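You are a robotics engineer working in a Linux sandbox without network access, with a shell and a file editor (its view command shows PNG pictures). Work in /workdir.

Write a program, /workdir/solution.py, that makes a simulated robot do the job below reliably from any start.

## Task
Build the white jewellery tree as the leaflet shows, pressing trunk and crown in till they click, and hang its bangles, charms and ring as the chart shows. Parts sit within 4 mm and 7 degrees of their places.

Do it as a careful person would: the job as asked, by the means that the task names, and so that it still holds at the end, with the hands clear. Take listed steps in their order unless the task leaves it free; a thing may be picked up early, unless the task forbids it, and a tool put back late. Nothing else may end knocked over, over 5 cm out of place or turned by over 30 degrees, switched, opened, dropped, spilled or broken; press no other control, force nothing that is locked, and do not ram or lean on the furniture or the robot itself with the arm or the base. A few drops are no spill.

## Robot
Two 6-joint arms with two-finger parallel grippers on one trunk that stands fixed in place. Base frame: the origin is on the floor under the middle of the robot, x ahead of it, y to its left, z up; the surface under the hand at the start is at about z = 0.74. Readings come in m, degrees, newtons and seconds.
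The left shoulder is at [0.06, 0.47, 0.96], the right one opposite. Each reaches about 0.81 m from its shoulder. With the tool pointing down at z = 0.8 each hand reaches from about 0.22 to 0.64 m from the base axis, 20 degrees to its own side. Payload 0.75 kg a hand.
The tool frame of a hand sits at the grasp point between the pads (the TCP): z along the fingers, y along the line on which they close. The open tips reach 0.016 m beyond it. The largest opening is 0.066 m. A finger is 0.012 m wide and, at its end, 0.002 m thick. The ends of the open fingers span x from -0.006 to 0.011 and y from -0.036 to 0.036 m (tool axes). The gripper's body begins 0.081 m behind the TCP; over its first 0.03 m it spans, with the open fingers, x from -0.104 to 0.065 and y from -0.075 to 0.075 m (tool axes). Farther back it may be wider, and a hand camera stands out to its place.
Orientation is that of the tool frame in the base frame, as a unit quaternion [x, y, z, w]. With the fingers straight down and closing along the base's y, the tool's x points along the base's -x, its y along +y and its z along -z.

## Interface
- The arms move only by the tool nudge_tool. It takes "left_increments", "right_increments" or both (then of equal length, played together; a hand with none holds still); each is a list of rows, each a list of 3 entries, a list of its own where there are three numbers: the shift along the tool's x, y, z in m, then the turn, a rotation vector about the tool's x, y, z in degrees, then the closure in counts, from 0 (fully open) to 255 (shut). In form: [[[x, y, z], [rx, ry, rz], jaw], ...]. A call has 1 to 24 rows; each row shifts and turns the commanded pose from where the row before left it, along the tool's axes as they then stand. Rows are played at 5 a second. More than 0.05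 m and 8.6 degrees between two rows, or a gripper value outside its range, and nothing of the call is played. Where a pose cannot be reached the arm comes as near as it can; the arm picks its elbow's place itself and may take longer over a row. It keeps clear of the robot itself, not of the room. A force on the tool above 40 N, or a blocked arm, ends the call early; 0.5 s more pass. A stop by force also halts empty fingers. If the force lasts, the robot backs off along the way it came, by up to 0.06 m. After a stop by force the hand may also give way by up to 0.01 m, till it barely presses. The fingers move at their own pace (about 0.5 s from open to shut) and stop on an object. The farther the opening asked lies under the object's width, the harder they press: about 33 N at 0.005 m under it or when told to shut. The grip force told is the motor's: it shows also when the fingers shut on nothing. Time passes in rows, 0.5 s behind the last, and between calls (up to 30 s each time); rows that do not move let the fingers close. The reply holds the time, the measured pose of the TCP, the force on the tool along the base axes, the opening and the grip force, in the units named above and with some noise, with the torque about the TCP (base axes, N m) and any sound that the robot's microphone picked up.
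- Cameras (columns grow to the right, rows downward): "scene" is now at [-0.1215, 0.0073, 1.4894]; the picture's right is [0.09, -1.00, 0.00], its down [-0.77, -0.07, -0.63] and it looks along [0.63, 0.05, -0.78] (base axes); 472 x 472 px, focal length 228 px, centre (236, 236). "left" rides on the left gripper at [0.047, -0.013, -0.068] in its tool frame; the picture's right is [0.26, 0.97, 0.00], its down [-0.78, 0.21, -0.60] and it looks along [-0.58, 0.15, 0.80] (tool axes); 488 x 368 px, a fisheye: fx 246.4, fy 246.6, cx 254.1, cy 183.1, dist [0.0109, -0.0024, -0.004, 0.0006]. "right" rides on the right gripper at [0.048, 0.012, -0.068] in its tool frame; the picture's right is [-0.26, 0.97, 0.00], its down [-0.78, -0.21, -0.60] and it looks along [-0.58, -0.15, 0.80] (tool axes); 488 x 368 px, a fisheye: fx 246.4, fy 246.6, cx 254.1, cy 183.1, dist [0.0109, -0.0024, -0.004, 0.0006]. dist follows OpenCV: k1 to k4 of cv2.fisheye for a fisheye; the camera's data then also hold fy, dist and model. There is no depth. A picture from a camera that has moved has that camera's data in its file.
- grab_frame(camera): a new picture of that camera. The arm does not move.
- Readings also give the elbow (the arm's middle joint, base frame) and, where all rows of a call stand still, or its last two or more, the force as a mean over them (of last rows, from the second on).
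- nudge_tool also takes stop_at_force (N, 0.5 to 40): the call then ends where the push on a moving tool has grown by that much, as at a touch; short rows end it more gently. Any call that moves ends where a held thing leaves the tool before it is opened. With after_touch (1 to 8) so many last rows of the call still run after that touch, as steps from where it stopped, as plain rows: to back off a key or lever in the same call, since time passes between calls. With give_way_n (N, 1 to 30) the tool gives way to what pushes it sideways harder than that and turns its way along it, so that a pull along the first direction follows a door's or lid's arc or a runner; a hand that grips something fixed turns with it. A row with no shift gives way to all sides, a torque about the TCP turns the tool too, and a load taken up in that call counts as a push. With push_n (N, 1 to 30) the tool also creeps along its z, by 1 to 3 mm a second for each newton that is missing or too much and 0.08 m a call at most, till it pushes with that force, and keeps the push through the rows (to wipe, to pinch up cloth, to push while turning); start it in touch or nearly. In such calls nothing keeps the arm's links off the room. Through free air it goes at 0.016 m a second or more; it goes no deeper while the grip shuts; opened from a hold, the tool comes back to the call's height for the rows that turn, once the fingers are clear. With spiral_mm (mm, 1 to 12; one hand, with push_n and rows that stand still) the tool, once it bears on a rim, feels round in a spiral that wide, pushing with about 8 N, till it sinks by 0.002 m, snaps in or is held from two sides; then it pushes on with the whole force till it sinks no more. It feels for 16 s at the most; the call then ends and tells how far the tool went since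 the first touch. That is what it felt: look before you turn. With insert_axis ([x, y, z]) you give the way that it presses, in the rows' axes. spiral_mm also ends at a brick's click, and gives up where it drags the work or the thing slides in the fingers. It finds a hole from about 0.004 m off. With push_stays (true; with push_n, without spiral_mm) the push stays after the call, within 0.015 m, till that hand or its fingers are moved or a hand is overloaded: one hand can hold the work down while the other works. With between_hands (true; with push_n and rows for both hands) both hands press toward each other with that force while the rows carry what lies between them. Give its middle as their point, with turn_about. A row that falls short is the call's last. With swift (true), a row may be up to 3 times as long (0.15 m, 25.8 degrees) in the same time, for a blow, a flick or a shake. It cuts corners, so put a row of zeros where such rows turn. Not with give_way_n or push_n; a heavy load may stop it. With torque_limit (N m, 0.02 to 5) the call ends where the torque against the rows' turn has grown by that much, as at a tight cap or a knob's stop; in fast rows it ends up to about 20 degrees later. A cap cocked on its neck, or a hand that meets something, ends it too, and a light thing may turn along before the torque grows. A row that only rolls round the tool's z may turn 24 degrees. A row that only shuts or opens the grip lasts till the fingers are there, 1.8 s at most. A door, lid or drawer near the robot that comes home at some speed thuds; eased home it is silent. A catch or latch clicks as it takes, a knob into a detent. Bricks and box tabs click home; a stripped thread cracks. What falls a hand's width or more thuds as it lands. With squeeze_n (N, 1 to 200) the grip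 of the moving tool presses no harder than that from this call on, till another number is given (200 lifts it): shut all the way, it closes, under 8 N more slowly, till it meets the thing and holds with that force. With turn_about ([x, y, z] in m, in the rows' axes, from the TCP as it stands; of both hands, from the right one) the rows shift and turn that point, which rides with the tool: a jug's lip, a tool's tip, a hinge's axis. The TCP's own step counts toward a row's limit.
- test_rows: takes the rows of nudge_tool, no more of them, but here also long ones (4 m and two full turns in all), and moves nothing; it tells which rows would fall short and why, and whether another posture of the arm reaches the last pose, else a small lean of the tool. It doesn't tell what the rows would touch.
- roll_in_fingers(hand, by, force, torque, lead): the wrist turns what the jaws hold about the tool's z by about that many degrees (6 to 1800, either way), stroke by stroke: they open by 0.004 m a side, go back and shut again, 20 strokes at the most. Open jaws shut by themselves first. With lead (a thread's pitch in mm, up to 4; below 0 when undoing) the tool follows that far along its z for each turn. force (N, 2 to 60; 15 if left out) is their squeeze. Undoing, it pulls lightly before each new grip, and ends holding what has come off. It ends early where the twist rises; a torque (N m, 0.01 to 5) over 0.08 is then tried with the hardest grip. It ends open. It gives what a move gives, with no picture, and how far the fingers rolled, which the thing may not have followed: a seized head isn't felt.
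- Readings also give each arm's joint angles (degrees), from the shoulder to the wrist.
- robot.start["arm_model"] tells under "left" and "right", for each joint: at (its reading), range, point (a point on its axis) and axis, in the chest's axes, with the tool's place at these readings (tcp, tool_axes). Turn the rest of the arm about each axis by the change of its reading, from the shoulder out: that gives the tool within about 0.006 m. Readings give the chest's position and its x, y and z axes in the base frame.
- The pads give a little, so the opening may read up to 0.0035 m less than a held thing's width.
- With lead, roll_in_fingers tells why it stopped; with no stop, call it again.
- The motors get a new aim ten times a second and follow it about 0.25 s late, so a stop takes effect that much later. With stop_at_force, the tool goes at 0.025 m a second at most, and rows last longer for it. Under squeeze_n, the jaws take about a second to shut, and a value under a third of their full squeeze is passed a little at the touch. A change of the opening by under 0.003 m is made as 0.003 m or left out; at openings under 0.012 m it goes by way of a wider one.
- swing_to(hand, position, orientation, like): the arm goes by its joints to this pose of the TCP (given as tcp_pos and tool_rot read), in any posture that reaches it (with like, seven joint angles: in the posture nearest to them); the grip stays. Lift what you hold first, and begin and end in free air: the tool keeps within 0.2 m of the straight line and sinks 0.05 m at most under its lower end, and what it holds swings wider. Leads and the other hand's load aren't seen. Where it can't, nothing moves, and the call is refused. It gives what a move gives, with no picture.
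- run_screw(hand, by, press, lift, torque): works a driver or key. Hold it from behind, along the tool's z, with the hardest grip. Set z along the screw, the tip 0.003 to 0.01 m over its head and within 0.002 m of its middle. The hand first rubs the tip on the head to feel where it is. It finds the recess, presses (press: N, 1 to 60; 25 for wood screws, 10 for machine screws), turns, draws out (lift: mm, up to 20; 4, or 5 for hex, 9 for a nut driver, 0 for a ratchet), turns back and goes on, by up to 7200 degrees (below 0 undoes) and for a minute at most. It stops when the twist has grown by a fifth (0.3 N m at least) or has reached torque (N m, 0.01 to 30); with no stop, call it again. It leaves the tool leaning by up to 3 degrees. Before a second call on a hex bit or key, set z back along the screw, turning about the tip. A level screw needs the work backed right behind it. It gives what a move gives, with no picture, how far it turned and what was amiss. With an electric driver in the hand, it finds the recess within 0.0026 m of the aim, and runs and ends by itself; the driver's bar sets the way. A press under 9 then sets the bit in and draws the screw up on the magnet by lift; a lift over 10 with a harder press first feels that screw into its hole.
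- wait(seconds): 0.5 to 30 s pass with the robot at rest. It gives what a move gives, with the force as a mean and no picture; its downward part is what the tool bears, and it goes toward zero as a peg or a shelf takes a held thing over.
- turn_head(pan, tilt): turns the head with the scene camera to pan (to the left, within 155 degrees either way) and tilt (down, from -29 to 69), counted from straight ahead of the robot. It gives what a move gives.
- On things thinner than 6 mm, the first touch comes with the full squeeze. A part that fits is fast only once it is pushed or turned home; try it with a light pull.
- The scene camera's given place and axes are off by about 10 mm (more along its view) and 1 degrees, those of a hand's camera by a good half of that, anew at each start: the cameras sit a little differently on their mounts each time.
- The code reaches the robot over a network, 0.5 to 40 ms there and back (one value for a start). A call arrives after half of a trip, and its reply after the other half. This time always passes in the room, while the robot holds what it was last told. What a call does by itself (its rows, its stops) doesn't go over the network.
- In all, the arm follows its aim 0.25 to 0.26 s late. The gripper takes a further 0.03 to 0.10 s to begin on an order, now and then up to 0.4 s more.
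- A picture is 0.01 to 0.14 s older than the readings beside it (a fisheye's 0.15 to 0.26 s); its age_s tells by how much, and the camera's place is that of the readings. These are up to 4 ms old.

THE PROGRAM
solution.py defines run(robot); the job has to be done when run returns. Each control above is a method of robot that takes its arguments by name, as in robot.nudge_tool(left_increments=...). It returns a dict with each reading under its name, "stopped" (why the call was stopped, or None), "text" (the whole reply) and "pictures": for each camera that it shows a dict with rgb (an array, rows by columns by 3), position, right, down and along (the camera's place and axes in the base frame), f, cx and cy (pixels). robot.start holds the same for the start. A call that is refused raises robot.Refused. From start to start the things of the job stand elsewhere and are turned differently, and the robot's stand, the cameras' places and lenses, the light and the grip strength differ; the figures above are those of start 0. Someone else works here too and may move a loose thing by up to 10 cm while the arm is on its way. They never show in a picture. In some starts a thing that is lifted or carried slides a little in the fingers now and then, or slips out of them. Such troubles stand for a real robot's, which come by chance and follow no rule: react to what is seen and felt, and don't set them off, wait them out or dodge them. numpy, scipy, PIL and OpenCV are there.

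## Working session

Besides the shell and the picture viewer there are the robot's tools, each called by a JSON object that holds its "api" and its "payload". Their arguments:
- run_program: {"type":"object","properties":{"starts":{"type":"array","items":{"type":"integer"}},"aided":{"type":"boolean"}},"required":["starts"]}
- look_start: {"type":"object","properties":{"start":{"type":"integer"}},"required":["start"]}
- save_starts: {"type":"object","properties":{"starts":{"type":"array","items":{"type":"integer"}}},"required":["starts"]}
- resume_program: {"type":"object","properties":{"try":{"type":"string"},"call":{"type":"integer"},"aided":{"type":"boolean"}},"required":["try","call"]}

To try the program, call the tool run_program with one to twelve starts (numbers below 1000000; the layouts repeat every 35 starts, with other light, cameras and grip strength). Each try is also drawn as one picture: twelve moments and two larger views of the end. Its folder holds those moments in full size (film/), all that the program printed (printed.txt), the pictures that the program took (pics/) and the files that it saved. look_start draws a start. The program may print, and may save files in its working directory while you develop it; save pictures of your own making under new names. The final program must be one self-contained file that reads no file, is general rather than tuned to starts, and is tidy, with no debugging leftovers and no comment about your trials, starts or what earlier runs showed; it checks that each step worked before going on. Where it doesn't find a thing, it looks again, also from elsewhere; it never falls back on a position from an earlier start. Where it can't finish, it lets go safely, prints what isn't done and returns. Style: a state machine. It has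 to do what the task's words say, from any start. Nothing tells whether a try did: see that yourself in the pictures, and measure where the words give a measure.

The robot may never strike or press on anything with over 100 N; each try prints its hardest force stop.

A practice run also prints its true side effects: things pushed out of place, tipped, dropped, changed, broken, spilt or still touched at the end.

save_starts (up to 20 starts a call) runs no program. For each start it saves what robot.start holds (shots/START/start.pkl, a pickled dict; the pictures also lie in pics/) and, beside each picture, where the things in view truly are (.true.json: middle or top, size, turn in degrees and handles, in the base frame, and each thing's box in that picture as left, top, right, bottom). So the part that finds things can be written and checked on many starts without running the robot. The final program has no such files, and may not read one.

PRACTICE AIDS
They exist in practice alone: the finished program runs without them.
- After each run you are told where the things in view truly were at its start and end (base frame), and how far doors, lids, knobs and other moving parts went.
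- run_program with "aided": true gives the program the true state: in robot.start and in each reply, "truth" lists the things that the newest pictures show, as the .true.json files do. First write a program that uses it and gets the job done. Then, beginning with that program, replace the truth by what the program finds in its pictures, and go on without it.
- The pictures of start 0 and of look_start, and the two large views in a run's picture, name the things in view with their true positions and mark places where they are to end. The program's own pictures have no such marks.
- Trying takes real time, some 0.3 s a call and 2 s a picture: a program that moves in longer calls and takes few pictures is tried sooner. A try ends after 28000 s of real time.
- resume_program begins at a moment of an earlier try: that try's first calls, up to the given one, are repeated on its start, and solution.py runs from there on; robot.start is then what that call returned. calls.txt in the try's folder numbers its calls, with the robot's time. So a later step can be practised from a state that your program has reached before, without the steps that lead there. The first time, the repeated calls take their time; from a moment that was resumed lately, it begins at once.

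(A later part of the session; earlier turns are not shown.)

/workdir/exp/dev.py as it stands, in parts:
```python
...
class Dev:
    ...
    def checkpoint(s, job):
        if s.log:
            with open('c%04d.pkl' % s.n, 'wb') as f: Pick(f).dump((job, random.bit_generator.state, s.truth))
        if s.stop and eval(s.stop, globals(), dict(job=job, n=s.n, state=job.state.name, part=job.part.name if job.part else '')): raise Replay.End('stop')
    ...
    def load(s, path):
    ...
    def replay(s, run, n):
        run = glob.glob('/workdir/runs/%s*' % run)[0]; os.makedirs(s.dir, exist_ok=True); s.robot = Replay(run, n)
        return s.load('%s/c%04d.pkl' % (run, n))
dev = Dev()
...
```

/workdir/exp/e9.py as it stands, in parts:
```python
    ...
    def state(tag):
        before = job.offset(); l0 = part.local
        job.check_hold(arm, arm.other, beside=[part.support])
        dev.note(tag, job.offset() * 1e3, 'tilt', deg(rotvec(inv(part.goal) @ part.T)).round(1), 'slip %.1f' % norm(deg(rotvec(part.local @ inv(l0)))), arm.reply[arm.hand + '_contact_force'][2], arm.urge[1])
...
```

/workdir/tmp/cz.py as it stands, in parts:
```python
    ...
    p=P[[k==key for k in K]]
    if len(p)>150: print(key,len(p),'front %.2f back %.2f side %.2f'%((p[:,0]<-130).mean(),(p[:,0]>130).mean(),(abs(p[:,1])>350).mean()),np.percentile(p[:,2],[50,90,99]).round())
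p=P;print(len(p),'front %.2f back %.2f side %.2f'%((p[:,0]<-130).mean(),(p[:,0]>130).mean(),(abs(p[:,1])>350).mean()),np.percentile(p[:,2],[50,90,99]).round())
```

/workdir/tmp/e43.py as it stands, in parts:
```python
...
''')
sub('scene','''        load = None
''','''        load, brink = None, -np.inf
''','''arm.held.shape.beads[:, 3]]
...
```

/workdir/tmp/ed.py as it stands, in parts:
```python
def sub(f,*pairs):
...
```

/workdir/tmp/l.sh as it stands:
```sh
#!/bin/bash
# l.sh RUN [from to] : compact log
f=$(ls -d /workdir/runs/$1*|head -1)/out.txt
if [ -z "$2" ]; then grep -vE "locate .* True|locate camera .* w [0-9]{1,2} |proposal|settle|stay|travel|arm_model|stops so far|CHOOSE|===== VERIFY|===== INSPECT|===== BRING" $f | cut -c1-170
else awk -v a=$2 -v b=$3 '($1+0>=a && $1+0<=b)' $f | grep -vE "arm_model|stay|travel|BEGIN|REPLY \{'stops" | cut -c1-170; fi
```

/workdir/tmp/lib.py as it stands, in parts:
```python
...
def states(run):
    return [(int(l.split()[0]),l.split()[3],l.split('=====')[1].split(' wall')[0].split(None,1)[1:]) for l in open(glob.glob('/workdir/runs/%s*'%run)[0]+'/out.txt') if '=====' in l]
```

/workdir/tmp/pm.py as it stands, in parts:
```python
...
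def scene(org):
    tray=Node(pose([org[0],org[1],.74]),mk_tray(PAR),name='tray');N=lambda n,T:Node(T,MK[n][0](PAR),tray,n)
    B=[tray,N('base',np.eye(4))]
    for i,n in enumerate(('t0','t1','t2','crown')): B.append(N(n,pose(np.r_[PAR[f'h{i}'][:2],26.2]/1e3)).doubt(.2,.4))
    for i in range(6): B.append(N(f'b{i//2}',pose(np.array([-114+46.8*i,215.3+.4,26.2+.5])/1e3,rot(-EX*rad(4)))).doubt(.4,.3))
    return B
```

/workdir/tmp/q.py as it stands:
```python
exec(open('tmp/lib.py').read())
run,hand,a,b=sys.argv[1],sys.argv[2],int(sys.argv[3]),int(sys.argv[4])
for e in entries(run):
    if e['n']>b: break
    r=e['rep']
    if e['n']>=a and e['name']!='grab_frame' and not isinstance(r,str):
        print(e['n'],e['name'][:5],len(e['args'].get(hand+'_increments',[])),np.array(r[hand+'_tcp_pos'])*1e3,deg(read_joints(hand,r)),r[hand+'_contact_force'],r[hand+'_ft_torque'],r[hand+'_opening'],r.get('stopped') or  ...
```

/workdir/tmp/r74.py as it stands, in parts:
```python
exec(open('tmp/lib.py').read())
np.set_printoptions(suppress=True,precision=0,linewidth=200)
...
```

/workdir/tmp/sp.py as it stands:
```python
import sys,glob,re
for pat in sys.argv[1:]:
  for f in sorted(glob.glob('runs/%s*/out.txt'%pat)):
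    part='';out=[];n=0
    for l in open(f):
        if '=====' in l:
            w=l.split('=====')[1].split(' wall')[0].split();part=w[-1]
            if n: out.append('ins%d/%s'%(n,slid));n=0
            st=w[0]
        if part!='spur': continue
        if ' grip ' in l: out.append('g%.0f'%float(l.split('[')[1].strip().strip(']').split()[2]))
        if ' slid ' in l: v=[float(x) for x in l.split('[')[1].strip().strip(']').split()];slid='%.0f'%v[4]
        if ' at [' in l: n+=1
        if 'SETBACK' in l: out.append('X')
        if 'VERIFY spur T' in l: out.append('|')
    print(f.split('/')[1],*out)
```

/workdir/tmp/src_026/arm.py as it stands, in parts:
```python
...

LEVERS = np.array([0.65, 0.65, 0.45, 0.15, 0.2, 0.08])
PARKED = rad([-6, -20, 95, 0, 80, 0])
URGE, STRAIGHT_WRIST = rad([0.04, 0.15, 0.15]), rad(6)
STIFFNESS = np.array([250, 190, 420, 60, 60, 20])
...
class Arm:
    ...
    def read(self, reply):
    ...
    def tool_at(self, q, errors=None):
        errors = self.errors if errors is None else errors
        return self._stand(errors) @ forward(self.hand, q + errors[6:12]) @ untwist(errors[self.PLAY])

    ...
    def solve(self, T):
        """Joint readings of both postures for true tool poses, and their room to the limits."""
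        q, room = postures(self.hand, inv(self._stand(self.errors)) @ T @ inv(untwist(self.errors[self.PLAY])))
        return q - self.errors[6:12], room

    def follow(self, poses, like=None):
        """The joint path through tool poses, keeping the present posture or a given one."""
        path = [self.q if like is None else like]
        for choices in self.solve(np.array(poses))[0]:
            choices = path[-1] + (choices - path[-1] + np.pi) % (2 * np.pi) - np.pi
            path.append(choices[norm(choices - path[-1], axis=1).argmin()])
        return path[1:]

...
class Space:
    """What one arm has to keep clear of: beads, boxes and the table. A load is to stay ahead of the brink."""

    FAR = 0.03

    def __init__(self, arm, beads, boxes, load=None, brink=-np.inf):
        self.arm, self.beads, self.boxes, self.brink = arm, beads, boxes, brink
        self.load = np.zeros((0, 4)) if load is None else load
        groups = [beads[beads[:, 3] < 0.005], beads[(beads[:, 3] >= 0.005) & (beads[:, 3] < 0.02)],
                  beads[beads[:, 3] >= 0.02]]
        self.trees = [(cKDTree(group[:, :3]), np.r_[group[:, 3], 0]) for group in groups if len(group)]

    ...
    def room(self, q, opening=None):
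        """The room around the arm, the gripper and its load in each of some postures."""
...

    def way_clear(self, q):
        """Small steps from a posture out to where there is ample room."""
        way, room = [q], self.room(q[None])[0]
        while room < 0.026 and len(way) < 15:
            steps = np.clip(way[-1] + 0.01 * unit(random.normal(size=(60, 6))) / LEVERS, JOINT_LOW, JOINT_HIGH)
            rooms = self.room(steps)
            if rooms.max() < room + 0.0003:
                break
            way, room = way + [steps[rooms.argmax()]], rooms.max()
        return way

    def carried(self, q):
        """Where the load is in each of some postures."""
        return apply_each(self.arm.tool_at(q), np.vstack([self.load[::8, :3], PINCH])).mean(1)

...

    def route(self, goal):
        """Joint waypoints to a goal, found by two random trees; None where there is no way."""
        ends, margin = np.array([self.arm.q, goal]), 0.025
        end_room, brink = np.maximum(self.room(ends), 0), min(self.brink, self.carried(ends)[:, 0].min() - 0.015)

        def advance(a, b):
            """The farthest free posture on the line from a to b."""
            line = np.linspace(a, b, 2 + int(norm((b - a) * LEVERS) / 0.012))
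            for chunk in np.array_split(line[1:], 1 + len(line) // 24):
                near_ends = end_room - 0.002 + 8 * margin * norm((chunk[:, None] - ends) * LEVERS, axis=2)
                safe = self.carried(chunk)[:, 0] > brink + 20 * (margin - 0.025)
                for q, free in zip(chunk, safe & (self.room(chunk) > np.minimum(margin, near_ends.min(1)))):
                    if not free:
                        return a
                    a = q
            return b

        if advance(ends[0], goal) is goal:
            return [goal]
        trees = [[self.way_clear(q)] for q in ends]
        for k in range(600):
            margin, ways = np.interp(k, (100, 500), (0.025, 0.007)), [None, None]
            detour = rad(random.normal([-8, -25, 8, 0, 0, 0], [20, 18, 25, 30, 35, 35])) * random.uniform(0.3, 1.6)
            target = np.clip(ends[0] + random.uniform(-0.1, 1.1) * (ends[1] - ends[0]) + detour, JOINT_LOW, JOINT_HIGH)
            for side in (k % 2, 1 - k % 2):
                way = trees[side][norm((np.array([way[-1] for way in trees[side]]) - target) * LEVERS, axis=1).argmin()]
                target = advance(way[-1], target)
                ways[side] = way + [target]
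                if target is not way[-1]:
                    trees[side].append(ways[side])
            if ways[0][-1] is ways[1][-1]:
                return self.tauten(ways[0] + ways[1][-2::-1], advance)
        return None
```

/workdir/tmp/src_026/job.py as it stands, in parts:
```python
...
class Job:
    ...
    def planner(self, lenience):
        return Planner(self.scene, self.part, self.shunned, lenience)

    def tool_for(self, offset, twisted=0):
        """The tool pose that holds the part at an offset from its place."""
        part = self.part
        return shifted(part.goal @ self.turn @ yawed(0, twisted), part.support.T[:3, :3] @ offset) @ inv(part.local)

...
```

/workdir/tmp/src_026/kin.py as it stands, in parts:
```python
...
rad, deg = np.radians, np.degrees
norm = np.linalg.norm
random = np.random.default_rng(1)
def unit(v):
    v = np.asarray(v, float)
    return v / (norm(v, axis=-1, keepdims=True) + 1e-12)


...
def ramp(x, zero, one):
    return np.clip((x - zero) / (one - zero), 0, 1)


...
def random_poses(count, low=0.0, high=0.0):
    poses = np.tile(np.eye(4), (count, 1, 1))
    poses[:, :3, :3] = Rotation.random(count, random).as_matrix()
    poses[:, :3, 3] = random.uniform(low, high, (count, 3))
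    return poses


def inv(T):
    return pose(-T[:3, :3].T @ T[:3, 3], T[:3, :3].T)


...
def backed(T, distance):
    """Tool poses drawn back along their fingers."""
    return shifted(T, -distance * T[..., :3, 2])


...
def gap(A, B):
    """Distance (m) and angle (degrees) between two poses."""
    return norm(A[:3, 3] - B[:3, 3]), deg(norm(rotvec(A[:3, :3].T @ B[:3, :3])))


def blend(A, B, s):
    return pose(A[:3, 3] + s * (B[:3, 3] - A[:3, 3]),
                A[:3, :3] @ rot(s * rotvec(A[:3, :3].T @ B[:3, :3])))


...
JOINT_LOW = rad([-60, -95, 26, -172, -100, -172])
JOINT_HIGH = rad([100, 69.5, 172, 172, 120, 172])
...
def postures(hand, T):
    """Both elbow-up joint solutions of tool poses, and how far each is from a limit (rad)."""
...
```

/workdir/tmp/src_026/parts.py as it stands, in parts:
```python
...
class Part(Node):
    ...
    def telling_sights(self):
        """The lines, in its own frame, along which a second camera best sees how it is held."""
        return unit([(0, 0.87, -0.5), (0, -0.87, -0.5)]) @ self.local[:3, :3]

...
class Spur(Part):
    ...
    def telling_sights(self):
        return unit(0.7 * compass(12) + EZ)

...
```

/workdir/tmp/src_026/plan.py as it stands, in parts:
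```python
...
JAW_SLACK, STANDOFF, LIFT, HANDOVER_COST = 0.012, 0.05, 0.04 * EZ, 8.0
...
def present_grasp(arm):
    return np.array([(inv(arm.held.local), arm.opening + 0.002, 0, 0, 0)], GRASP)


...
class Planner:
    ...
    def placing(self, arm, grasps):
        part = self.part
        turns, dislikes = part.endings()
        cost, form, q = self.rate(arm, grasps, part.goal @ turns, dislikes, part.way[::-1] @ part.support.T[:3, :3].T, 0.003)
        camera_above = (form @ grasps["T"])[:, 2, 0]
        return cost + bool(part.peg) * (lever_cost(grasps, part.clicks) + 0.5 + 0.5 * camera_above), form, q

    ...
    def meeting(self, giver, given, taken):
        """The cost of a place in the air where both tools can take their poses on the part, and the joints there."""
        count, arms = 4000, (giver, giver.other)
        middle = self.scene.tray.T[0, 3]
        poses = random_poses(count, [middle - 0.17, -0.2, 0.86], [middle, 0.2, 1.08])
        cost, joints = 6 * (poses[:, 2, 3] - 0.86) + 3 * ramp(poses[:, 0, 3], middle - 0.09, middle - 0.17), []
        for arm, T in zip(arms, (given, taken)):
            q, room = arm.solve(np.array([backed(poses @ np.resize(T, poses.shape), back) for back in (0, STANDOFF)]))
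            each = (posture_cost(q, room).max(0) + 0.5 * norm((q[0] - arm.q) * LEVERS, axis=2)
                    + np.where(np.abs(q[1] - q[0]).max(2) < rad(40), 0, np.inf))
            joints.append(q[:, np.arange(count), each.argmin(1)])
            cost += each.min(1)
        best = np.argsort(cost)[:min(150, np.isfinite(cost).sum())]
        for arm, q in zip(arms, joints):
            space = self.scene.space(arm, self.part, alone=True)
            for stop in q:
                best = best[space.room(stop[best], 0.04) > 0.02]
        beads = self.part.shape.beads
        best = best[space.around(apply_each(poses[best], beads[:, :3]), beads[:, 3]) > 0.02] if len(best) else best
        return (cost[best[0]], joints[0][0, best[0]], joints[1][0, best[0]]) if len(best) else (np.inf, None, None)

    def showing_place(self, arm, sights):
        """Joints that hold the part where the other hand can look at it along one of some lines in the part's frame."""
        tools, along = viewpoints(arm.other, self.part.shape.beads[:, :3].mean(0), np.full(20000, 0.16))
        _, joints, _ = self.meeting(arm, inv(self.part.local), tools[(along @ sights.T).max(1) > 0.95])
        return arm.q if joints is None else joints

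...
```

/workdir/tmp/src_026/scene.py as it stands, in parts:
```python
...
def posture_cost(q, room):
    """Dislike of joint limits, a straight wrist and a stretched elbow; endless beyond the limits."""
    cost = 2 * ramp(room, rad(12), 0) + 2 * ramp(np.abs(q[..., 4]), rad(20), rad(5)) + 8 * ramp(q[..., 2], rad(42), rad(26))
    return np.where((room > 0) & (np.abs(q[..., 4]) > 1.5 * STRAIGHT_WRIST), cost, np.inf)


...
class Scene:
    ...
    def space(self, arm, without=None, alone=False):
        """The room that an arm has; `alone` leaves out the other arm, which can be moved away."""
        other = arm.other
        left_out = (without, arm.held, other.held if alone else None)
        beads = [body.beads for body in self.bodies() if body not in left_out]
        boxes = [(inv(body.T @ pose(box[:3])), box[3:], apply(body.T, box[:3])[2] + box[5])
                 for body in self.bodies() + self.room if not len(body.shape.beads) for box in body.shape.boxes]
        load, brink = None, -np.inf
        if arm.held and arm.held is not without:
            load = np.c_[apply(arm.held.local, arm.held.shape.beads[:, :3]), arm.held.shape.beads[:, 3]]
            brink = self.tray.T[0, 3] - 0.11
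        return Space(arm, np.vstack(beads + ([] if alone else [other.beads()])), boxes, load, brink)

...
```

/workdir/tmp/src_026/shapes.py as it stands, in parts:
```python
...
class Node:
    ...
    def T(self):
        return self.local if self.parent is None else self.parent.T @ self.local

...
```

```bash
cd /workdir; sed -i "s/part='';out=\[\];n=0/part='';out=[];n=0;slid='?'/" tmp/sp.py; python3 tmp/sp.py 024 025 026; tmp/l.sh 026_start69 1122 1191 | grep "settle\| at \|slid" | cut -c1-175 | sed 's/  */ /g; s/step.*got/got/' | head -48
```

```text
024_start36 g28 ins8/2 | g28 ins8/1 |
024_start39 g28 X ins24/10 X ins12/8 X X X X g30 ins6/0 |
024_start42 g28 ins7/-2 |
024_start43 g28 ins12/-1 | g28 ins12/1 |
024_start48 X g28 ins8/-1 |
024_start52 g28 ins10/3 |
024_start53 g28 ins8/-1 | g28 ins13/-1 |
024_start55 g28 ins12/4 | g28 ins9/1 |
024_start56 g28 ins10/-0 |
024_start59 g28 ins8/0 | g28 ins10/-2 |
025_start58 g28 ins9/2 | g28 ins11/1 |
025_start60 g28 ins15/-3 | g1 g28 ins8/2 |
025_start61 g28 ins8/1 |
025_start62 g28 ins9/1 | g28 ins8/0 |
025_start63 X g28 ins6/1 | g28 ins9/-1 |
025_start64 g28 ins18/-6 | g28 ins13/0 |
025_start65 g28 ins11/1 | g28 ins9/0 |
025_start66 g28 ins9/0 |
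025_start67 g28 X X X X X X
025_start77 g28 X X g1 g28 ins12/1 |
026_start102 g28 ins9/0 | g28 ins7/-0 |
026_start106 g28 ins7/0 | g28 ins8/-2 |
026_start68 g28 ins9/2 |
026_start69 g28 X X g1 g28 ins8/-2 | g19 X ins9/12 X g-0 g28 X ins23/21 X g-0 g28 ins14/0 |
026_start72 g28 ins7/-0 | g28 ins9/1 |
026_start73 X g33 ins7/1 | g28 ins8/-0 |
026_start74 g28 ins10/-1 |
026_start75 g28 ins8/0 | g28 ins9/2 |
026_start92 g33 ins10/1 | g28 X ins10/-1 |
026_start96 g28 ins10/1 |
1122 1674.6 slid [-0.02 0.19 -0.48 -0.23 -0.33 -0.18]
1122 1674.6 at [-0.61 0.68 17.82] tilt 0.4 3.6 0.0
1123 1675.7 settle right [ 0.61 -0.69 -2. -0.11 0.11 0.18] got [-0.15 0.33 -0.02] lead [-0.15 -0.17 -0.19 0.21 -0.46 -0.09] [0. 0. 0.]
1125 1675.7 slid [-0.01 0.12 -0.58 -0.35 -0.51 -0.14]
1125 1675.7 at [-0.92 -0.7 14.5 ] tilt 0.1 5.1 0.0
1126 1676.7 settle right [ 0.92 0.69 -2. -0.02 0.05 0.03] got [-0.03 0.38 -0.01] lead [-0.14 -0.01 -0.19 0.06 -0.4 -0.54] [0. 0. 0.]
1128 1676.7 slid [-0. 0.21 -0.65 0.01 -0.41 -0.07]
1128 1676.7 at [-0.11 -0.08 14.07] tilt 0.9 6.0 0.0
1129 1679.0 settle right [ 0.11 0.08 -2. -0.3 0.16 0.43] got [-0.12 0.21 -0.01] lead [-0.14 -0.01 -0.17 0.3 -0.14 -0.23] [0. 0. 0.]
1131 1679.0 slid [-0.01 0.05 -0.05 -0.27 2.02 0.29]
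1131 1679.0 at [-0.49 -0.23 13.8 ] tilt 1.5 6.6 0.0
1132 1681.2 settle right [ 0.49 0.23 -2. 0.7 -0.56 -0.02] got [-0.18 0.38 -0.01] lead [-0.2 -0. -0.16 0.16 -0.15 -0.08] [0. 0. 0.]
1134 1681.2 slid [-0.04 0.21 -0.11 -0.28 3.86 -0.04]
1134 1681.2 at [-0.4 -0.3 13.94] tilt 2.6 5.3 0.0
1135 1683.5 settle right [ 0.4 0.3 -2. 1.33 -0.86 1.57] got [-1.36 0.81 -0.07] lead [-0.06 -0.06 -0.09 0.22 0.07 -0.26] [0. 0. 0.]
1137 1683.5 slid [-0.05 0.16 -0.21 0.1 5.15 0.16]
1137 1683.5 at [-0.22 -0.06 14.07] tilt 3.3 6.7 0.0
1138 1684.6 settle right [ 0.22 0.06 3.93 1.11 -0.89 -1.47] got [0.42 0.28 1.27] lead [ 0.08 -0.33 0.27 0.42 -0.23 -0.21] [0. 0. 0.]
1139 1685.5 settle right [ 0.31 0.9 2.86 0.1 -0.33 -0.47] got [0.28 0.03 0.53] lead [ 0.06 -0.36 0.1 -0.09 -0.55 0.14] [0. 0. 0.]
1140 1686.4 settle right [ 0.54 1.15 1.96 -0.18 0.01 -0.11] got [ 0.24 -0.03 0.08] lead [-0.06 -0.33 0.03 -0.38 -0.37 -0.04] [0. 0. 0.]
1141 1687.3 settle right [ 1.22 -0.87 0.34 -0.52 0.08 -0.04] got [0.01 0.02 0.01] lead [-0.22 -0.35 0.01 -0.33 -0.29 0.37] [1. 0. 0.]
1143 1687.3 slid [ 0.02 0.04 0.33 -0.19 6.64 0.35]
1143 1687.3 at [-0.59 -0.42 17.12] tilt 0.8 2.8 0.0
1144 1688.4 settle right [ 0.6 0.41 -2. 0.34 -0.31 -0.22] got [0.16 0.72 0. ] lead [-0.02 -0.31 0.01 -0.45 -0.23 0.25] [0. 0. 0.]
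1146 1688.4 slid [-0.01 0.09 0.25 0.18 6.33 0.37]
1146 1688.4 at [-0.43 0.04 13.87] tilt 0.3 5.3 0.0
1147 1690.7 settle right [ 0.43 -0.04 -2. 0.05 -0.03 0.19] got [-0.22 0.37 -0.01] lead [-0.03 -0.04 0.02 0.22 -0.06 -0.02] [0. 0. 0.]
1149 1690.7 slid [ 0.02 0.02 0.57 -0.25 7.78 0.25]
1149 1690.7 at [-0.36 -0.08 13.67] tilt 1.0 7.3 0.0
1150 1692.9 settle right [ 0.36 0.08 -2. 0.46 -0.31 -0.29] got [0.16 0.49 0.21] lead [ 0.01 -0.02 0.14 -0.11 0.08 0.1 ] [0. 0. 0.]
1152 1692.9 slid [ 0.03 0.15 0.55 -0.44 9.21 -0.23]
1152 1692.9 at [-0.4 -0.2 13.69] tilt 1.4 6.8 0.0
1153 1695.2 settle right [ 0.4 0.2 -2. 0.74 -0.36 -0.22] got [-0.04 0.62 0.29] lead [-0.15 0.05 0.1 -0.05 0.11 0.04] [0. 0. 0.]
1155 1695.2 slid [-0.01 0.1 0.62 -0.27 10.26 -0.02]
1155 1695.2 at [-0.43 -0.12 13.74] tilt 1.0 6.1 0.0
1156 1697.5 settle right [ 0.43 0.12 -2. 0.45 -0.44 1.94] got [-1.32 1.09 -0.09] lead [-0.05 -0.09 0.19 0.23 0.21 -0.2 ] [0. 0. 0.]
1158 1697.5 slid [-0. 0.13 0.7 -0.3 11.25 -0.01]
1158 1697.5 at [-0.39 -0.14 13.73] tilt 2.4 6.4 0.0
1159 1699.8 settle right [ 0.39 0.13 -2. 0.21 0.09 -3.27] got [2.16 0.06 0.78] lead [ 0.13 -0.16 0.15 0.45 0.05 -0.07] [0. 0. 0.]
1161 1699.8 slid [-0.04 0.07 0.73 0.07 10.53 0.14]
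1161 1699.8 at [-0.7 -0.3 10.69] tilt 2.4 2.2 0.0
1162 1700.8 settle right [ 0.35 0.15 -3. -0.13 -0.01 0.72] got [-0.45 0.24 -0.27] lead [-0.15 0.11 -0.71 0.13 -0.21 -0.23] [0. 0. 0.]
1164 1700.8 slid [ 0.01 0.14 0.49 0.05 9.43 -0.01]
1164 1700.8 at [-0.33 -0.06 9.25] tilt 1.9 7.4 0.0
1165 1701.9 settle right [ 0.17 0.03 -3. -0.3 0.23 0.45] got [-0.24 0.05 -0.29] lead [-0.19 0.07 -0.83 0. 0.13 -0.01] [0. 1. 0.]
1167 1701.9 slid [ 0.03 0.15 0.5 -0.12 10.45 -0.02]
1167 1701.9 at [-0.4 -0.1 9.09] tilt 0.7 6.6 1.0
1168 1704.2 settle right [ 0.2 0.05 -3. 0.01 0.03 0.2 ] got [-0.1 0.47 -0.5 ] lead [-0.21 0.04 -0.46 -0.12 -0.2 -0.11] [0. 0. 0.]
```

```bash
cd /workdir; export OMP_NUM_THREADS=1 OPENBLAS_NUM_THREADS=1; cat exp/drop.py; grep -h "DROP" runs/025_start58/out.txt | head -3; sed -n '/^def chain/,/^def postures/p' src/kin.py
```

```text
# development only: let some carried parts fall, to practise the recovery
def experiment(job):
    rng = np.random.default_rng(); names = [p.name for p in job.scene.parts]
    doomed = {names[rng.integers(a, b)] for a, b in DROPS}; dev.note('DOOMED', doomed)
    travel = Arm.travel
    def faulty(arm, path, pace=0.035, stay=False):
        if arm.held and arm.held.name in doomed and stay and (job.state is State.BRING or rng.uniform() < 0.4):
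            doomed.discard(arm.held.name); stops = [arm.q] + list(path); k = rng.integers(len(path))
            travel(arm, stops[1:k + 1] + [stops[k] + rng.uniform(0.1, 0.9) * (stops[k + 1] - stops[k])], pace, stay)
            dev.note('SETBACK DROP', arm.held.name, (arm.held.middle - job.scene.tray.T[:3, 3]) * 1e3)
            for opening in (arm.opening + 0.014, 0):
                try: arm.set_jaws(opening, rest=5)
                except Setback: pass
            raise Setback('the held thing left the tool')
        return travel(arm, path, pace, stay)
    Arm.travel = faulty
    job.run()
DROPS = ((0, 10), (4, 12), (10, 20), (17, 20))
 433  727.5 SETBACK DROP long right bough [-97.96 -19.89 145.37]
 764 1309.1 SETBACK DROP medium right bough [-30.32 151.62  78.81]
1308 2214.9 SETBACK DROP yellow bangle [115.98 239.58 136.93]
def chain(hand, q):
    """Elbow, wrist, forearm axes and tool pose for one or many sets of joint angles."""
    q, s = np.asarray(q, float), SIDE[hand]
    upper = axis_turns(2, s * q[..., 0]) @ axis_turns(1, q[..., 1])
    elbow = SHOULDER[hand] + upper @ np.array([0.05955, 0, 0.3])
    fore = upper @ axis_turns(1, q[..., 2]) @ axis_turns(2, s * q[..., 3])
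    wrist = elbow + FOREARM * fore[..., 2]
    R = fore @ axis_turns(1, q[..., 4]) @ axis_turns(2, s * q[..., 5])
    T = np.zeros(q.shape[:-1] + (4, 4))
    T[..., :3, :3], T[..., :3, 3], T[..., 3, 3] = R, wrist + HAND_LENGTH * R[..., 2], 1
    return elbow, wrist, fore, T


def forward(hand, q):
    return chain(hand, q)[3]


def postures(hand, T):
```

```bash
cd /workdir; export OMP_NUM_THREADS=1 OPENBLAS_NUM_THREADS=1; cat > tmp/dr.py <<'E'
import glob,re,numpy as np
rows=[]
for f in sorted(glob.glob('runs/025*/out.txt')):
    L=open(f).read().split('\n')
    for i,l in enumerate(L):
        if 'SETBACK DROP' in l:
            name=l.split('DROP ')[1].split(' [')[0];p=np.array(l.split('[')[1].strip(']').split(),float)
            fo=[np.array(m.split('[')[1].split(']')[0].split(),float) for m in L[i:] if 'FOUND '+name+' True' in m][:1]
            ok=any('VERIFY %s True True'%name in m for m in L[i:])
            rows.append((name.split()[-1],round(p[2]),p[:2].round(),(fo[0]-p)[:2].round() if fo else None,round(fo[0][2]) if fo else None,ok,f[14:16]))
for r in sorted(rows,key=lambda r:r[:2]): print(*r)
E
python3 tmp/dr.py; for a in "023_start54 right 1594" "024_start36 right 1353" "026_start106 right 955" "026_start75 left 1255"; do set -- $a; grep -m1 " tray \[" runs/$1/out.txt; python3 tmp/q.py $1 $2 $3 $3 | cut -c1-90;  awk -v n=$3 '$1>n' runs/$1/out.txt | grep -m1 "FOUND"; done
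```

```text
bangle 137 [116. 240.] [-29.  65.] 16 True 58
bangle 137 [-68. -80.] [ 8. 29.] 17 True 63
bangle 141 [ -99. -165.] [  5. -44.] 14 True 62
bangle 209 [-54. -43.] [-19. -10.] 18 True 64
bangle 223 [132. 160.] [-15. -39.] 36 True 67
bangle 282 [-19. -76.] [-177.  165.] 9 True 60
bough 61 [-37. 335.] [ 4. -7.] 17 True 62
bough 70 [-23. 269.] [-1.  6.] 17 True 66
bough 79 [-30. 152.] [-0.  4.] 26 True 58
bough 90 [-107.  234.] [ 5. 14.] 29 True 65
bough 145 [-98. -20.] [-68.  20.] 16 True 58
bough 146 [ 22. 240.] [ 15. -32.] 32 True 63
bough 151 [-57. 126.] [55. 18.] 18 True 66
bough 170 [-72. 128.] [ 3. 21.] 39 True 64
bough 184 [ 104. -111.] [30. 58.] 18 False 62
bough 186 [  10. -234.] [-38. -72.] 18 True 60
bough 192 [-95. 225.] [78. 48.] 17 True 65
bough 266 [144. 424.] [154. -31.] 178 False 67
bough 321 [ 18. 156.] [ 62. -15.] 17 True 77
charm 89 [-71.  31.] [135. -20.] 37 True 64
charm 141 [  -6. -211.] [36. 29.] 13 True 60
charm 143 [-71.  48.] [ 27. -37.] 13 True 65
charm 148 [-63. -59.] [-32.  36.] 14 True 58
charm 151 [  -6. -281.] [ 18. 164.] 40 False 77
charm 189 [-60.  35.] [-15.   9.] 12 True 66
charm 249 [-94. -27.] [73. 78.] 22 False 62
charm 329 [105. 163.] None None True 63
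charm 340 [110. 101.] [-58.   3.] 24 False 67
ring 97 [ 1. -1.] [-2. -1.] 45 True 66
ring 98 [-18.  18.] [-36.   3.] 16 True 65
ring 98 [-24. -16.] [-37. -11.] 17 True 77
ring 127 [ -76. -183.] None None False 60
spur 67 [ 164. -103.] [ 64. -22.] 9 False 67
spur 97 [-48. -68.] [ -0. -40.] 22 True 77
trunk 69 [-191.  -75.] [ 289. -334.] 19 False 61
trunk 121 [ 35. 184.] [  9. -12.] 31 True 64
trunk 140 [-73.  -6.] [-11. -19.] 22 True 63
   5    9.5 tray [523.91 -51.69 740.  ]
1594 nudge 24 [ 502.8 -281.4 1045. ] [ 40.66  13.76  87.77 -49.9   72.1  -23.78] [0.1, 0.6
1633 2319.1 FOUND orange bangle True 0.56 [ 100.23 -253.3    29.15] [ 0.01 -0.02 -1.  ]
   5    9.0 tray [467.72   9.82 740.  ]
1353 nudge 24 [ 251.  -162.7  847.3] [ 41.2   18.8  115.42  37.79  59.41 121.22] [-3.4, -3
   5    9.2 tray [477.82   1.09 740.  ]
955 nudge 8 [ 579.1 -266.3  864.6] [22.69 47.52 52.97 -3.61 79.26 22.41] [-3.8, -0.9, -0.8
 973 1513.7 FOUND teal bangle True 0.45 [ 119.87 -267.14   42.75] [-0. -1.  0.]
   5    8.4 tray [503.13  44.05 740.  ]
1255 nudge 24 [620.4 323.3 994.1] [ 10.26  24.03  75.96  17.32  48.5  -97.68] [0.2, -0.8, 
1303 2094.0 FOUND orange bangle True 0.44 [-14.39 261.19  18.49] [ 0.02  0.01 -1.  ]
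```

```bash
cd /workdir; export OMP_NUM_THREADS=1 OPENBLAS_NUM_THREADS=1; cat tmp/ed.py; sed -n '/^def random_poses/,/^def /p;/^def blend/,/^def /p;/^def apply_each/,/^def /p' src/kin.py
cat > tmp/cr.py <<'E'
exec(open('tmp/lib.py').read())
import collections
np.set_printoptions(suppress=True,precision=2,linewidth=200)
dev.note=lambda *a:None
R=collections.defaultdict(list);t0=time.process_time();fails=0;ROOM=[];rev=[]
def rows(arm,sp,path):
    Q=[]
    for a,b in itertools.pairwise([arm.q]+list(path)):
        distance, angle = np.sum([gap(*pair) for pair in itertools.pairwise(arm.tool_at(np.linspace(a, b, 5)))], 0)
        count = 1 + int(max(distance / .035, angle / 7.5, deg(np.abs(b - a).max()) / 12))
        Q+=list(np.linspace(a,b,count+1)[1:])
    ROOM.extend(sp.room(np.array(Q)));rev.append(len(path))
    return sp.carried(np.array(Q))
for r in sys.argv[1:]:
    S=states(r)
    for k in range(1,len(S)-1):
        if S[k][1]=='INSPECT' and S[k+1][1]=='BRING':
            try: job=dev.replay(r,S[k][0])
            except FileNotFoundError: continue
            if job.state.name!='INSPECT': continue
            sc=job.scene;arm=job.holder;part=job.part;P=[]
            for leg in (0,1):
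                if leg==0: goal=job.planner(0).showing_place(arm,part.telling_sights())
                else:
                    cost, form, q = job.planner(0.003).placing(arm, present_grasp(arm))
                    if not np.isfinite(cost[0]): break
                    job.turn = inv(part.goal) @ form[0];first = job.tool_for(part.way[0])
                    goal=arm.follow([blend(job.tool_for(part.way[-1]), first, s) for s in (0.3, 0.6, 1)], q[0])[-1]
                sp=sc.space(arm,alone=True);p=sp.route(goal)
                if p is None: fails+=1;break
                P.append(rows(arm,sp,p)-sc.tray.T[:3,3]);arm.q=goal;arm.tool.local=arm.tool_at(goal)
            else: R[part.name.split()[-1]].append(np.vstack(P)*1e3);R['~all'].append(np.vstack(P)*1e3)
for key in sorted(R):
    p=np.vstack(R[key]);print(key,len(R[key]),'rows %.0f'%(len(p)/len(R[key])),'high %.1f'%((p[:,2]>240).sum()/len(R[key])),'front %.2f back %.2f side %.2f'%((p[:,0]<-130).mean(),(p[:,0]>130).mean(),(abs(p[:,1])>350).mean()),np.percentile(p[:,2],[50,90,99]).round())
print('fails',fails,'cpu %.0f'%(time.process_time()-t0),'room<28 %.2f <20 %.2f'%(np.mean(np.array(ROOM)<.028),np.mean(np.array(ROOM)<.02)),'stops %.1f'%np.mean(rev))
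E
python3 tmp/cr.py 026_start68 026_start75 > tmp/o1 & python3 tmp/cr.py 026_start102 026_start106 > tmp/o2; wait; cat tmp/o1; tail -2 tmp/o2
```

```text
def sub(f,*pairs):
    p='/workdir/src/%s.py'%f;s=open(p).read()
    for a,b in zip(pairs[::2],pairs[1::2]):
        if isinstance(a,tuple):
            i=s.index(a[0]);j=s.index(a[1],i+1) if a[1] else len(s);s=s[:i]+b+s[j:]
        else:
            assert s.count(a)==1,(f,a,s.count(a));s=s.replace(a,b)
    open(p,'w').write(s)
def random_poses(count, low=0.0, high=0.0):
    poses = np.tile(np.eye(4), (count, 1, 1))
    poses[:, :3, :3] = Rotation.random(count, random).as_matrix()
    poses[:, :3, 3] = random.uniform(low, high, (count, 3))
    return poses


def inv(T):
def apply_each(poses, points):
    return points @ np.swapaxes(poses[:, :3, :3], 1, 2) + poses[:, None, :3, 3]


def shifted(T, d):
def blend(A, B, s):
    return pose(A[:3, 3] + s * (B[:3, 3] - A[:3, 3]),
                A[:3, :3] @ rot(s * rotvec(A[:3, :3].T @ B[:3, :3])))


# -------------------------------------------------------------- kinematics

HANDS = ("left", "right")
SIDE = {"left": -1.0, "right": 1.0}
SHOULDER = {"left": np.array([0.06, 0.47, 0.96]), "right": np.array([0.06, -0.47, 0.96])}
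UPPER, UPPER_LEAN = math.hypot(0.05955, 0.3), math.atan2(0.05955, 0.3)
FOREARM, HAND_LENGTH = 0.3, 0.1998
JOINT_LOW = rad([-60, -95, 26, -172, -100, -172])
JOINT_HIGH = rad([100, 69.5, 172, 172, 120, 172])


def axis_turns(axis, a):
bangle 12 rows 46 high 7.0 front 0.00 back 0.08 side 0.03 [162. 263. 474.]
bough 12 rows 44 high 11.8 front 0.02 back 0.00 side 0.00 [201. 328. 540.]
charm 4 rows 44 high 17.2 front 0.00 back 0.00 side 0.00 [185. 427. 482.]
crown 2 rows 33 high 16.0 front 0.18 back 0.00 side 0.00 [229. 399. 406.]
ring 3 rows 52 high 16.0 front 0.00 back 0.00 side 0.08 [168. 388. 421.]
spur 3 rows 55 high 14.3 front 0.00 back 0.17 side 0.00 [173. 365. 567.]
trunk 7 rows 28 high 3.3 front 0.05 back 0.00 side 0.00 [171. 244. 294.]
~all 43 rows 43 high 10.3 front 0.02 back 0.04 side 0.01 [177. 334. 499.]
fails 0 cpu 53 room<28 0.12 <20 0.04 stops 2.4
~all 42 rows 44 high 14.8 front 0.01 back 0.09 side 0.01 [187. 393. 683.]
fails 0 cpu 55 room<28 0.12 <20 0.04 stops 2.5
```

```bash
cd /workdir; export OMP_NUM_THREADS=1 OPENBLAS_NUM_THREADS=1; cat > tmp/e1.py <<'E'
exec(open('tmp/ed.py').read())
sub('arm',
'''    """What one arm has to keep clear of: beads, boxes and the table. A load is to stay ahead of the brink."""''',
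'''    """What one arm has to keep clear of: beads, boxes and the table. A load is to stay near the haven."""''',
'load=None, brink=-np.inf):\n        self.arm, self.beads, self.boxes, self.brink = arm, beads, boxes, brink',
'load=None, haven=None):\n        self.arm, self.beads, self.boxes, self.haven = arm, beads, boxes, haven',
('    def way_clear(self, q):',None),
'''    def route(self, goal):
        """Joint waypoints to a goal; None where there is no way."""
        return Route(self, goal).waypoints()


class Route:
    """The search for a way through a space. With a load, it is to be short and low, over the tray."""

    MARGIN = 0.025

    def __init__(self, space, goal):
        self.space, self.ends, self.margin = space, np.array([space.arm.q, goal]), self.MARGIN
        self.end_room, self.laden = np.maximum(space.room(self.ends), 0), len(space.load) > 0
        self.brink = min(-0.11, self.carried(self.ends)[:, 0].min() - 0.015) if self.laden else None

    def carried(self, q):
        """Where the load is, from the haven, in each of some postures."""
        tools = self.space.arm.tool_at(q)
        return tools[..., :3, :3] @ self.space.load[:, :3].mean(0) + tools[..., :3, 3] - self.space.haven

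    def peril(self, q):
        """How badly a fall of the load could end, in each of some postures."""
        return 0.08 + np.maximum(np.abs(self.carried(q)) - (0.09, 0.3, 0.13), 0) @ (2, 1, 1)

    def toil(self, stops):
        """The peril along the way through some stops, each of which may be a batch of postures."""
        q = np.concatenate([np.linspace(a, b, 5) for a, b in itertools.pairwise(np.broadcast_arrays(*stops))])
        return (norm(np.diff(q, axis=0) * np.maximum(LEVERS, 0.2), axis=-1) * self.peril((q[1:] + q[:-1]) / 2)).sum(0)

    def free(self, q):
        """Which postures have room enough; near the ends, less will do."""
        near_ends = self.end_room - 0.002 + 8 * self.margin * norm((q[:, None] - self.ends) * LEVERS, axis=2)
        safe = not self.laden or self.carried(q)[:, 0] > self.brink + 20 * min(self.margin - self.MARGIN, 0)
        return safe & (self.space.room(q) > np.minimum(self.margin, near_ends.min(1)))

    def advance(self, a, b):
        """The farthest free posture on the line from a to b."""
        line = np.linspace(a, b, 2 + int(norm((b - a) * LEVERS) / 0.012))
        for chunk in np.array_split(line[1:], 1 + len(line) // 24):
            for q, free in zip(chunk, self.free(chunk)):
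                if not free:
                    return a
                a = q
        return b

    def way_clear(self, q):
        """Small steps from a posture out to where there is ample room."""
        way, room = [q], self.space.room(q[None])[0]
        while room < self.MARGIN + 0.001 and len(way) < 15:
            steps = np.clip(way[-1] + 0.01 * unit(random.normal(size=(60, 6))) / LEVERS, JOINT_LOW, JOINT_HIGH)
            rooms = self.space.room(steps)
            if rooms.max() < room + 0.0003:
                break
            way, room = way + [steps[rooms.argmax()]], rooms.max()
        return way

    def explore(self, tries):
        """A way from end to end, found by two random trees, or None. The margin shrinks as the tries go on."""
        trees, (start, goal) = [[self.way_clear(q)] for q in self.ends], self.ends
        for k in range(tries):
            self.margin, ways = np.interp(k, (100, 500), (self.MARGIN, 0.007)), [None, None]
            count = max(6 - k // 8, 1) if self.laden else 1
            detours = rad(random.normal([-8, -25, 8, 0, 0, 0], [20, 18, 25, 30, 35, 35], (count, 6))) * random.uniform(0.3, 1.6)
            targets = np.clip(start + random.uniform(-0.1, 1.1) * (goal - start) + detours, JOINT_LOW, JOINT_HIGH)
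            target = targets[(self.peril(targets) - self.free(targets)).argmin() if count > 1 else 0]
            for side in (k % 2, 1 - k % 2):
                way = trees[side][norm((np.array([way[-1] for way in trees[side]]) - target) * LEVERS, axis=1).argmin()]
                target = self.advance(way[-1], target)
                ways[side] = way + [target]
                if target is not way[-1]:
                    trees[side].append(ways[side])
            if ways[0][-1] is ways[1][-1]:
                return self.shortened(ways[0] + ways[1][-2::-1])
        return None

    def shortened(self, way):
        stops, way = [q for a, b in itertools.pairwise(way) for q in np.linspace(a, b, 4)[1:]], way[:1]
        while stops:
            skip = next(k for k in reversed(range(len(stops))) if not k or self.advance(way[-1], stops[k]) is stops[k])
            way, stops = way + [stops[skip]], stops[skip + 1:]
        return way

    def lowered(self, way):
        """Shift the stops of a way, and add a few, where that lessens its peril and leaves ample room."""
        self.margin = Space.FAR - 0.001
        for _ in range(40):
            k = random.integers(len(way) - 1)
            stretch = way[k:k + (2 if len(way) < 5 and random.uniform() < 0.3 else 3)]
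            a, b = stretch[0], stretch[-1]
            old = stretch[1] if len(stretch) > 2 else (a + b) / 2
            news = old + random.uniform(0, 1, (100, 1)) * (random.uniform(-0.2, 1, (100, 6)) * ((a + b) / 2 - old)
                                                           + 0.1 * norm((b - a) * LEVERS) * random.normal(size=(100, 6)) / LEVERS)
            news = np.clip(news, JOINT_LOW + 0.05, JOINT_HIGH - 0.05)
            gains = self.toil(stretch) - self.toil([a, news, b]) - (0.01 if len(stretch) > 2 else 0.04) * self.toil(way)
            news = news[np.argsort(-gains)[:np.sum(gains > 0)]][::1 + np.sum(gains > 0) // 12]
            for new in news[self.free(news)][:3] if len(news) else ():
                if self.advance(a, new) is new and self.advance(new, b) is b:
                    way[k:k + len(stretch)] = a, new, b
                    break
        return way

    def waypoints(self):
        start, goal = way = list(self.ends)
        if self.advance(start, goal) is not goal:
            way = self.explore(600)
            for _ in range(3 if way and self.laden else 0):
                way = min(way, self.explore(40) or way, key=self.toil)
        return way and (self.lowered(way) if self.laden else way)[1:]
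''')
sub('scene','        load, brink = None, -np.inf\n','        load = None\n','            brink = self.tray.T[0, 3] - 0.11\n','','boxes, load, brink)','boxes, load, self.tray.T[:3, 3])')
E
cp -r src tmp/src_pre12; python3 tmp/e1.py; python3 tmp/cr.py 026_start68 026_start75 > tmp/o1 & python3 tmp/cr.py 026_start102 026_start106 > tmp/o2; wait; cat tmp/o1; tail -2 tmp/o2
```

```text
Traceback (most recent call last):
  File "/workdir/tmp/cr.py", line 31, in <module>
    P.append(rows(arm,sp,p)-sc.tray.T[:3,3]);arm.q=goal;arm.tool.local=arm.tool_at(goal)
             ~~~~^^^^^^^^^^
  File "/workdir/tmp/cr.py", line 13, in rows
    return sp.carried(np.array(Q))
           ^^^^^^^^^^
AttributeError: 'Space' object has no attribute 'carried'
Traceback (most recent call last):
  File "/workdir/tmp/cr.py", line 31, in <module>
    P.append(rows(arm,sp,p)-sc.tray.T[:3,3]);arm.q=goal;arm.tool.local=arm.tool_at(goal)
             ~~~~^^^^^^^^^^
  File "/workdir/tmp/cr.py", line 13, in rows
    return sp.carried(np.array(Q))
           ^^^^^^^^^^
AttributeError: 'Space' object has no attribute 'carried'
```

```bash
cd /workdir; export OMP_NUM_THREADS=1 OPENBLAS_NUM_THREADS=1; sed -i 's/return sp.carried(np.array(Q))/return Route(sp,Q[-1]).carried(np.array(Q))+sp.haven/' tmp/cr.py; python3 tmp/cr.py 026_start68 026_start75 > tmp/o1 & python3 tmp/cr.py 026_start102 026_start106 > tmp/o2; wait; cat tmp/o1; tail -2 tmp/o2
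```

```text
bangle 12 rows 48 high 5.5 front 0.00 back 0.10 side 0.02 [135. 247. 611.]
bough 12 rows 45 high 13.9 front 0.00 back 0.01 side 0.00 [190. 313. 428.]
charm 4 rows 46 high 13.0 front 0.00 back 0.00 side 0.00 [140. 346. 454.]
crown 2 rows 32 high 9.5 front 0.05 back 0.00 side 0.00 [146. 338. 348.]
ring 3 rows 43 high 0.3 front 0.00 back 0.02 side 0.03 [120. 159. 229.]
spur 3 rows 51 high 9.7 front 0.00 back 0.03 side 0.02 [126. 277. 408.]
trunk 7 rows 32 high 2.0 front 0.04 back 0.00 side 0.00 [129. 205. 259.]
~all 43 rows 44 high 8.1 front 0.01 back 0.04 side 0.01 [145. 294. 474.]
fails 0 cpu 162 room<28 0.09 <20 0.04 stops 3.1
~all 42 rows 44 high 7.9 front 0.00 back 0.02 side 0.01 [143. 301. 450.]
fails 0 cpu 165 room<28 0.09 <20 0.04 stops 3.1
```

```bash
cd /workdir; export OMP_NUM_THREADS=1 OPENBLAS_NUM_THREADS=1; cat > tmp/e2.py <<'E'
exec(open('tmp/ed.py').read())
sub('plan',
('        count, arms = 4000,','        best = np.argsort(cost)[:min(150'),
'''        count, arms, (x, y, _) = 6000, (giver, giver.other), self.scene.tray.T[:3, 3]
        poses = random_poses(count, [x - 0.17, y - 0.25, 0.86], [x, y + 0.25, 1.08])
        if giver.held:
            slight = Rotation.from_rotvec(random.normal(0, (0.35, 0.35, 0.6), (count // 3, 3)))
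            poses[::3, :3, :3] = slight.as_matrix() @ self.part.T[:3, :3]
        cost, joints = 10 * (poses[:, 2, 3] - 0.86) + 3 * ramp(poses[:, 0, 3], x - 0.09, x - 0.17), []
        for arm, T in zip(arms, (given, taken)):
            q, room = arm.solve(np.array([backed(poses @ np.resize(T, poses.shape), back) for back in (0, STANDOFF)]))
            each = (posture_cost(q, room).max(0) + norm((q[0] - arm.q) * (3 * LADEN_LEVERS if arm.held else 0.5 * LEVERS), axis=2)
                    + np.where(np.abs(q[1] - q[0]).max(2) < rad(40), 0, np.inf))
            joints.append(q[:, np.arange(count), each.argmin(1)])
            cost += each.min(1)
''')
sub('arm','LEVERS = np.array([0.65, 0.65, 0.45, 0.15, 0.2, 0.08])\n','LEVERS = np.array([0.65, 0.65, 0.45, 0.15, 0.2, 0.08])\nLADEN_LEVERS = np.maximum(LEVERS, 0.2)\n','axis=0) * np.maximum(LEVERS, 0.2), axis=-1)','axis=0) * LADEN_LEVERS, axis=-1)')
E
python3 tmp/e2.py; python3 tmp/cr.py 026_start68 026_start75 > tmp/o1 & python3 tmp/cr.py 026_start102 026_start106 > tmp/o2; wait; cat tmp/o1; tail -2 tmp/o2
```

```text
bangle 12 rows 37 high 5.1 front 0.00 back 0.05 side 0.03 [149. 265. 462.]
bough 12 rows 32 high 7.4 front 0.00 back 0.00 side 0.00 [166. 292. 500.]
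charm 4 rows 26 high 13.8 front 0.00 back 0.00 side 0.00 [254. 425. 525.]
crown 2 rows 24 high 6.5 front 0.00 back 0.00 side 0.00 [193. 324. 348.]
ring 3 rows 28 high 0.0 front 0.00 back 0.00 side 0.04 [129. 191. 218.]
spur 3 rows 37 high 3.0 front 0.00 back 0.02 side 0.00 [137. 232. 297.]
trunk 7 rows 22 high 1.3 front 0.02 back 0.00 side 0.00 [152. 197. 272.]
~all 43 rows 31 high 5.5 front 0.00 back 0.02 side 0.01 [157. 285. 481.]
fails 0 cpu 129 room<28 0.12 <20 0.05 stops 2.8
~all 42 rows 33 high 6.6 front 0.01 back 0.04 side 0.01 [154. 347. 531.]
fails 0 cpu 143 room<28 0.09 <20 0.05 stops 2.9
```

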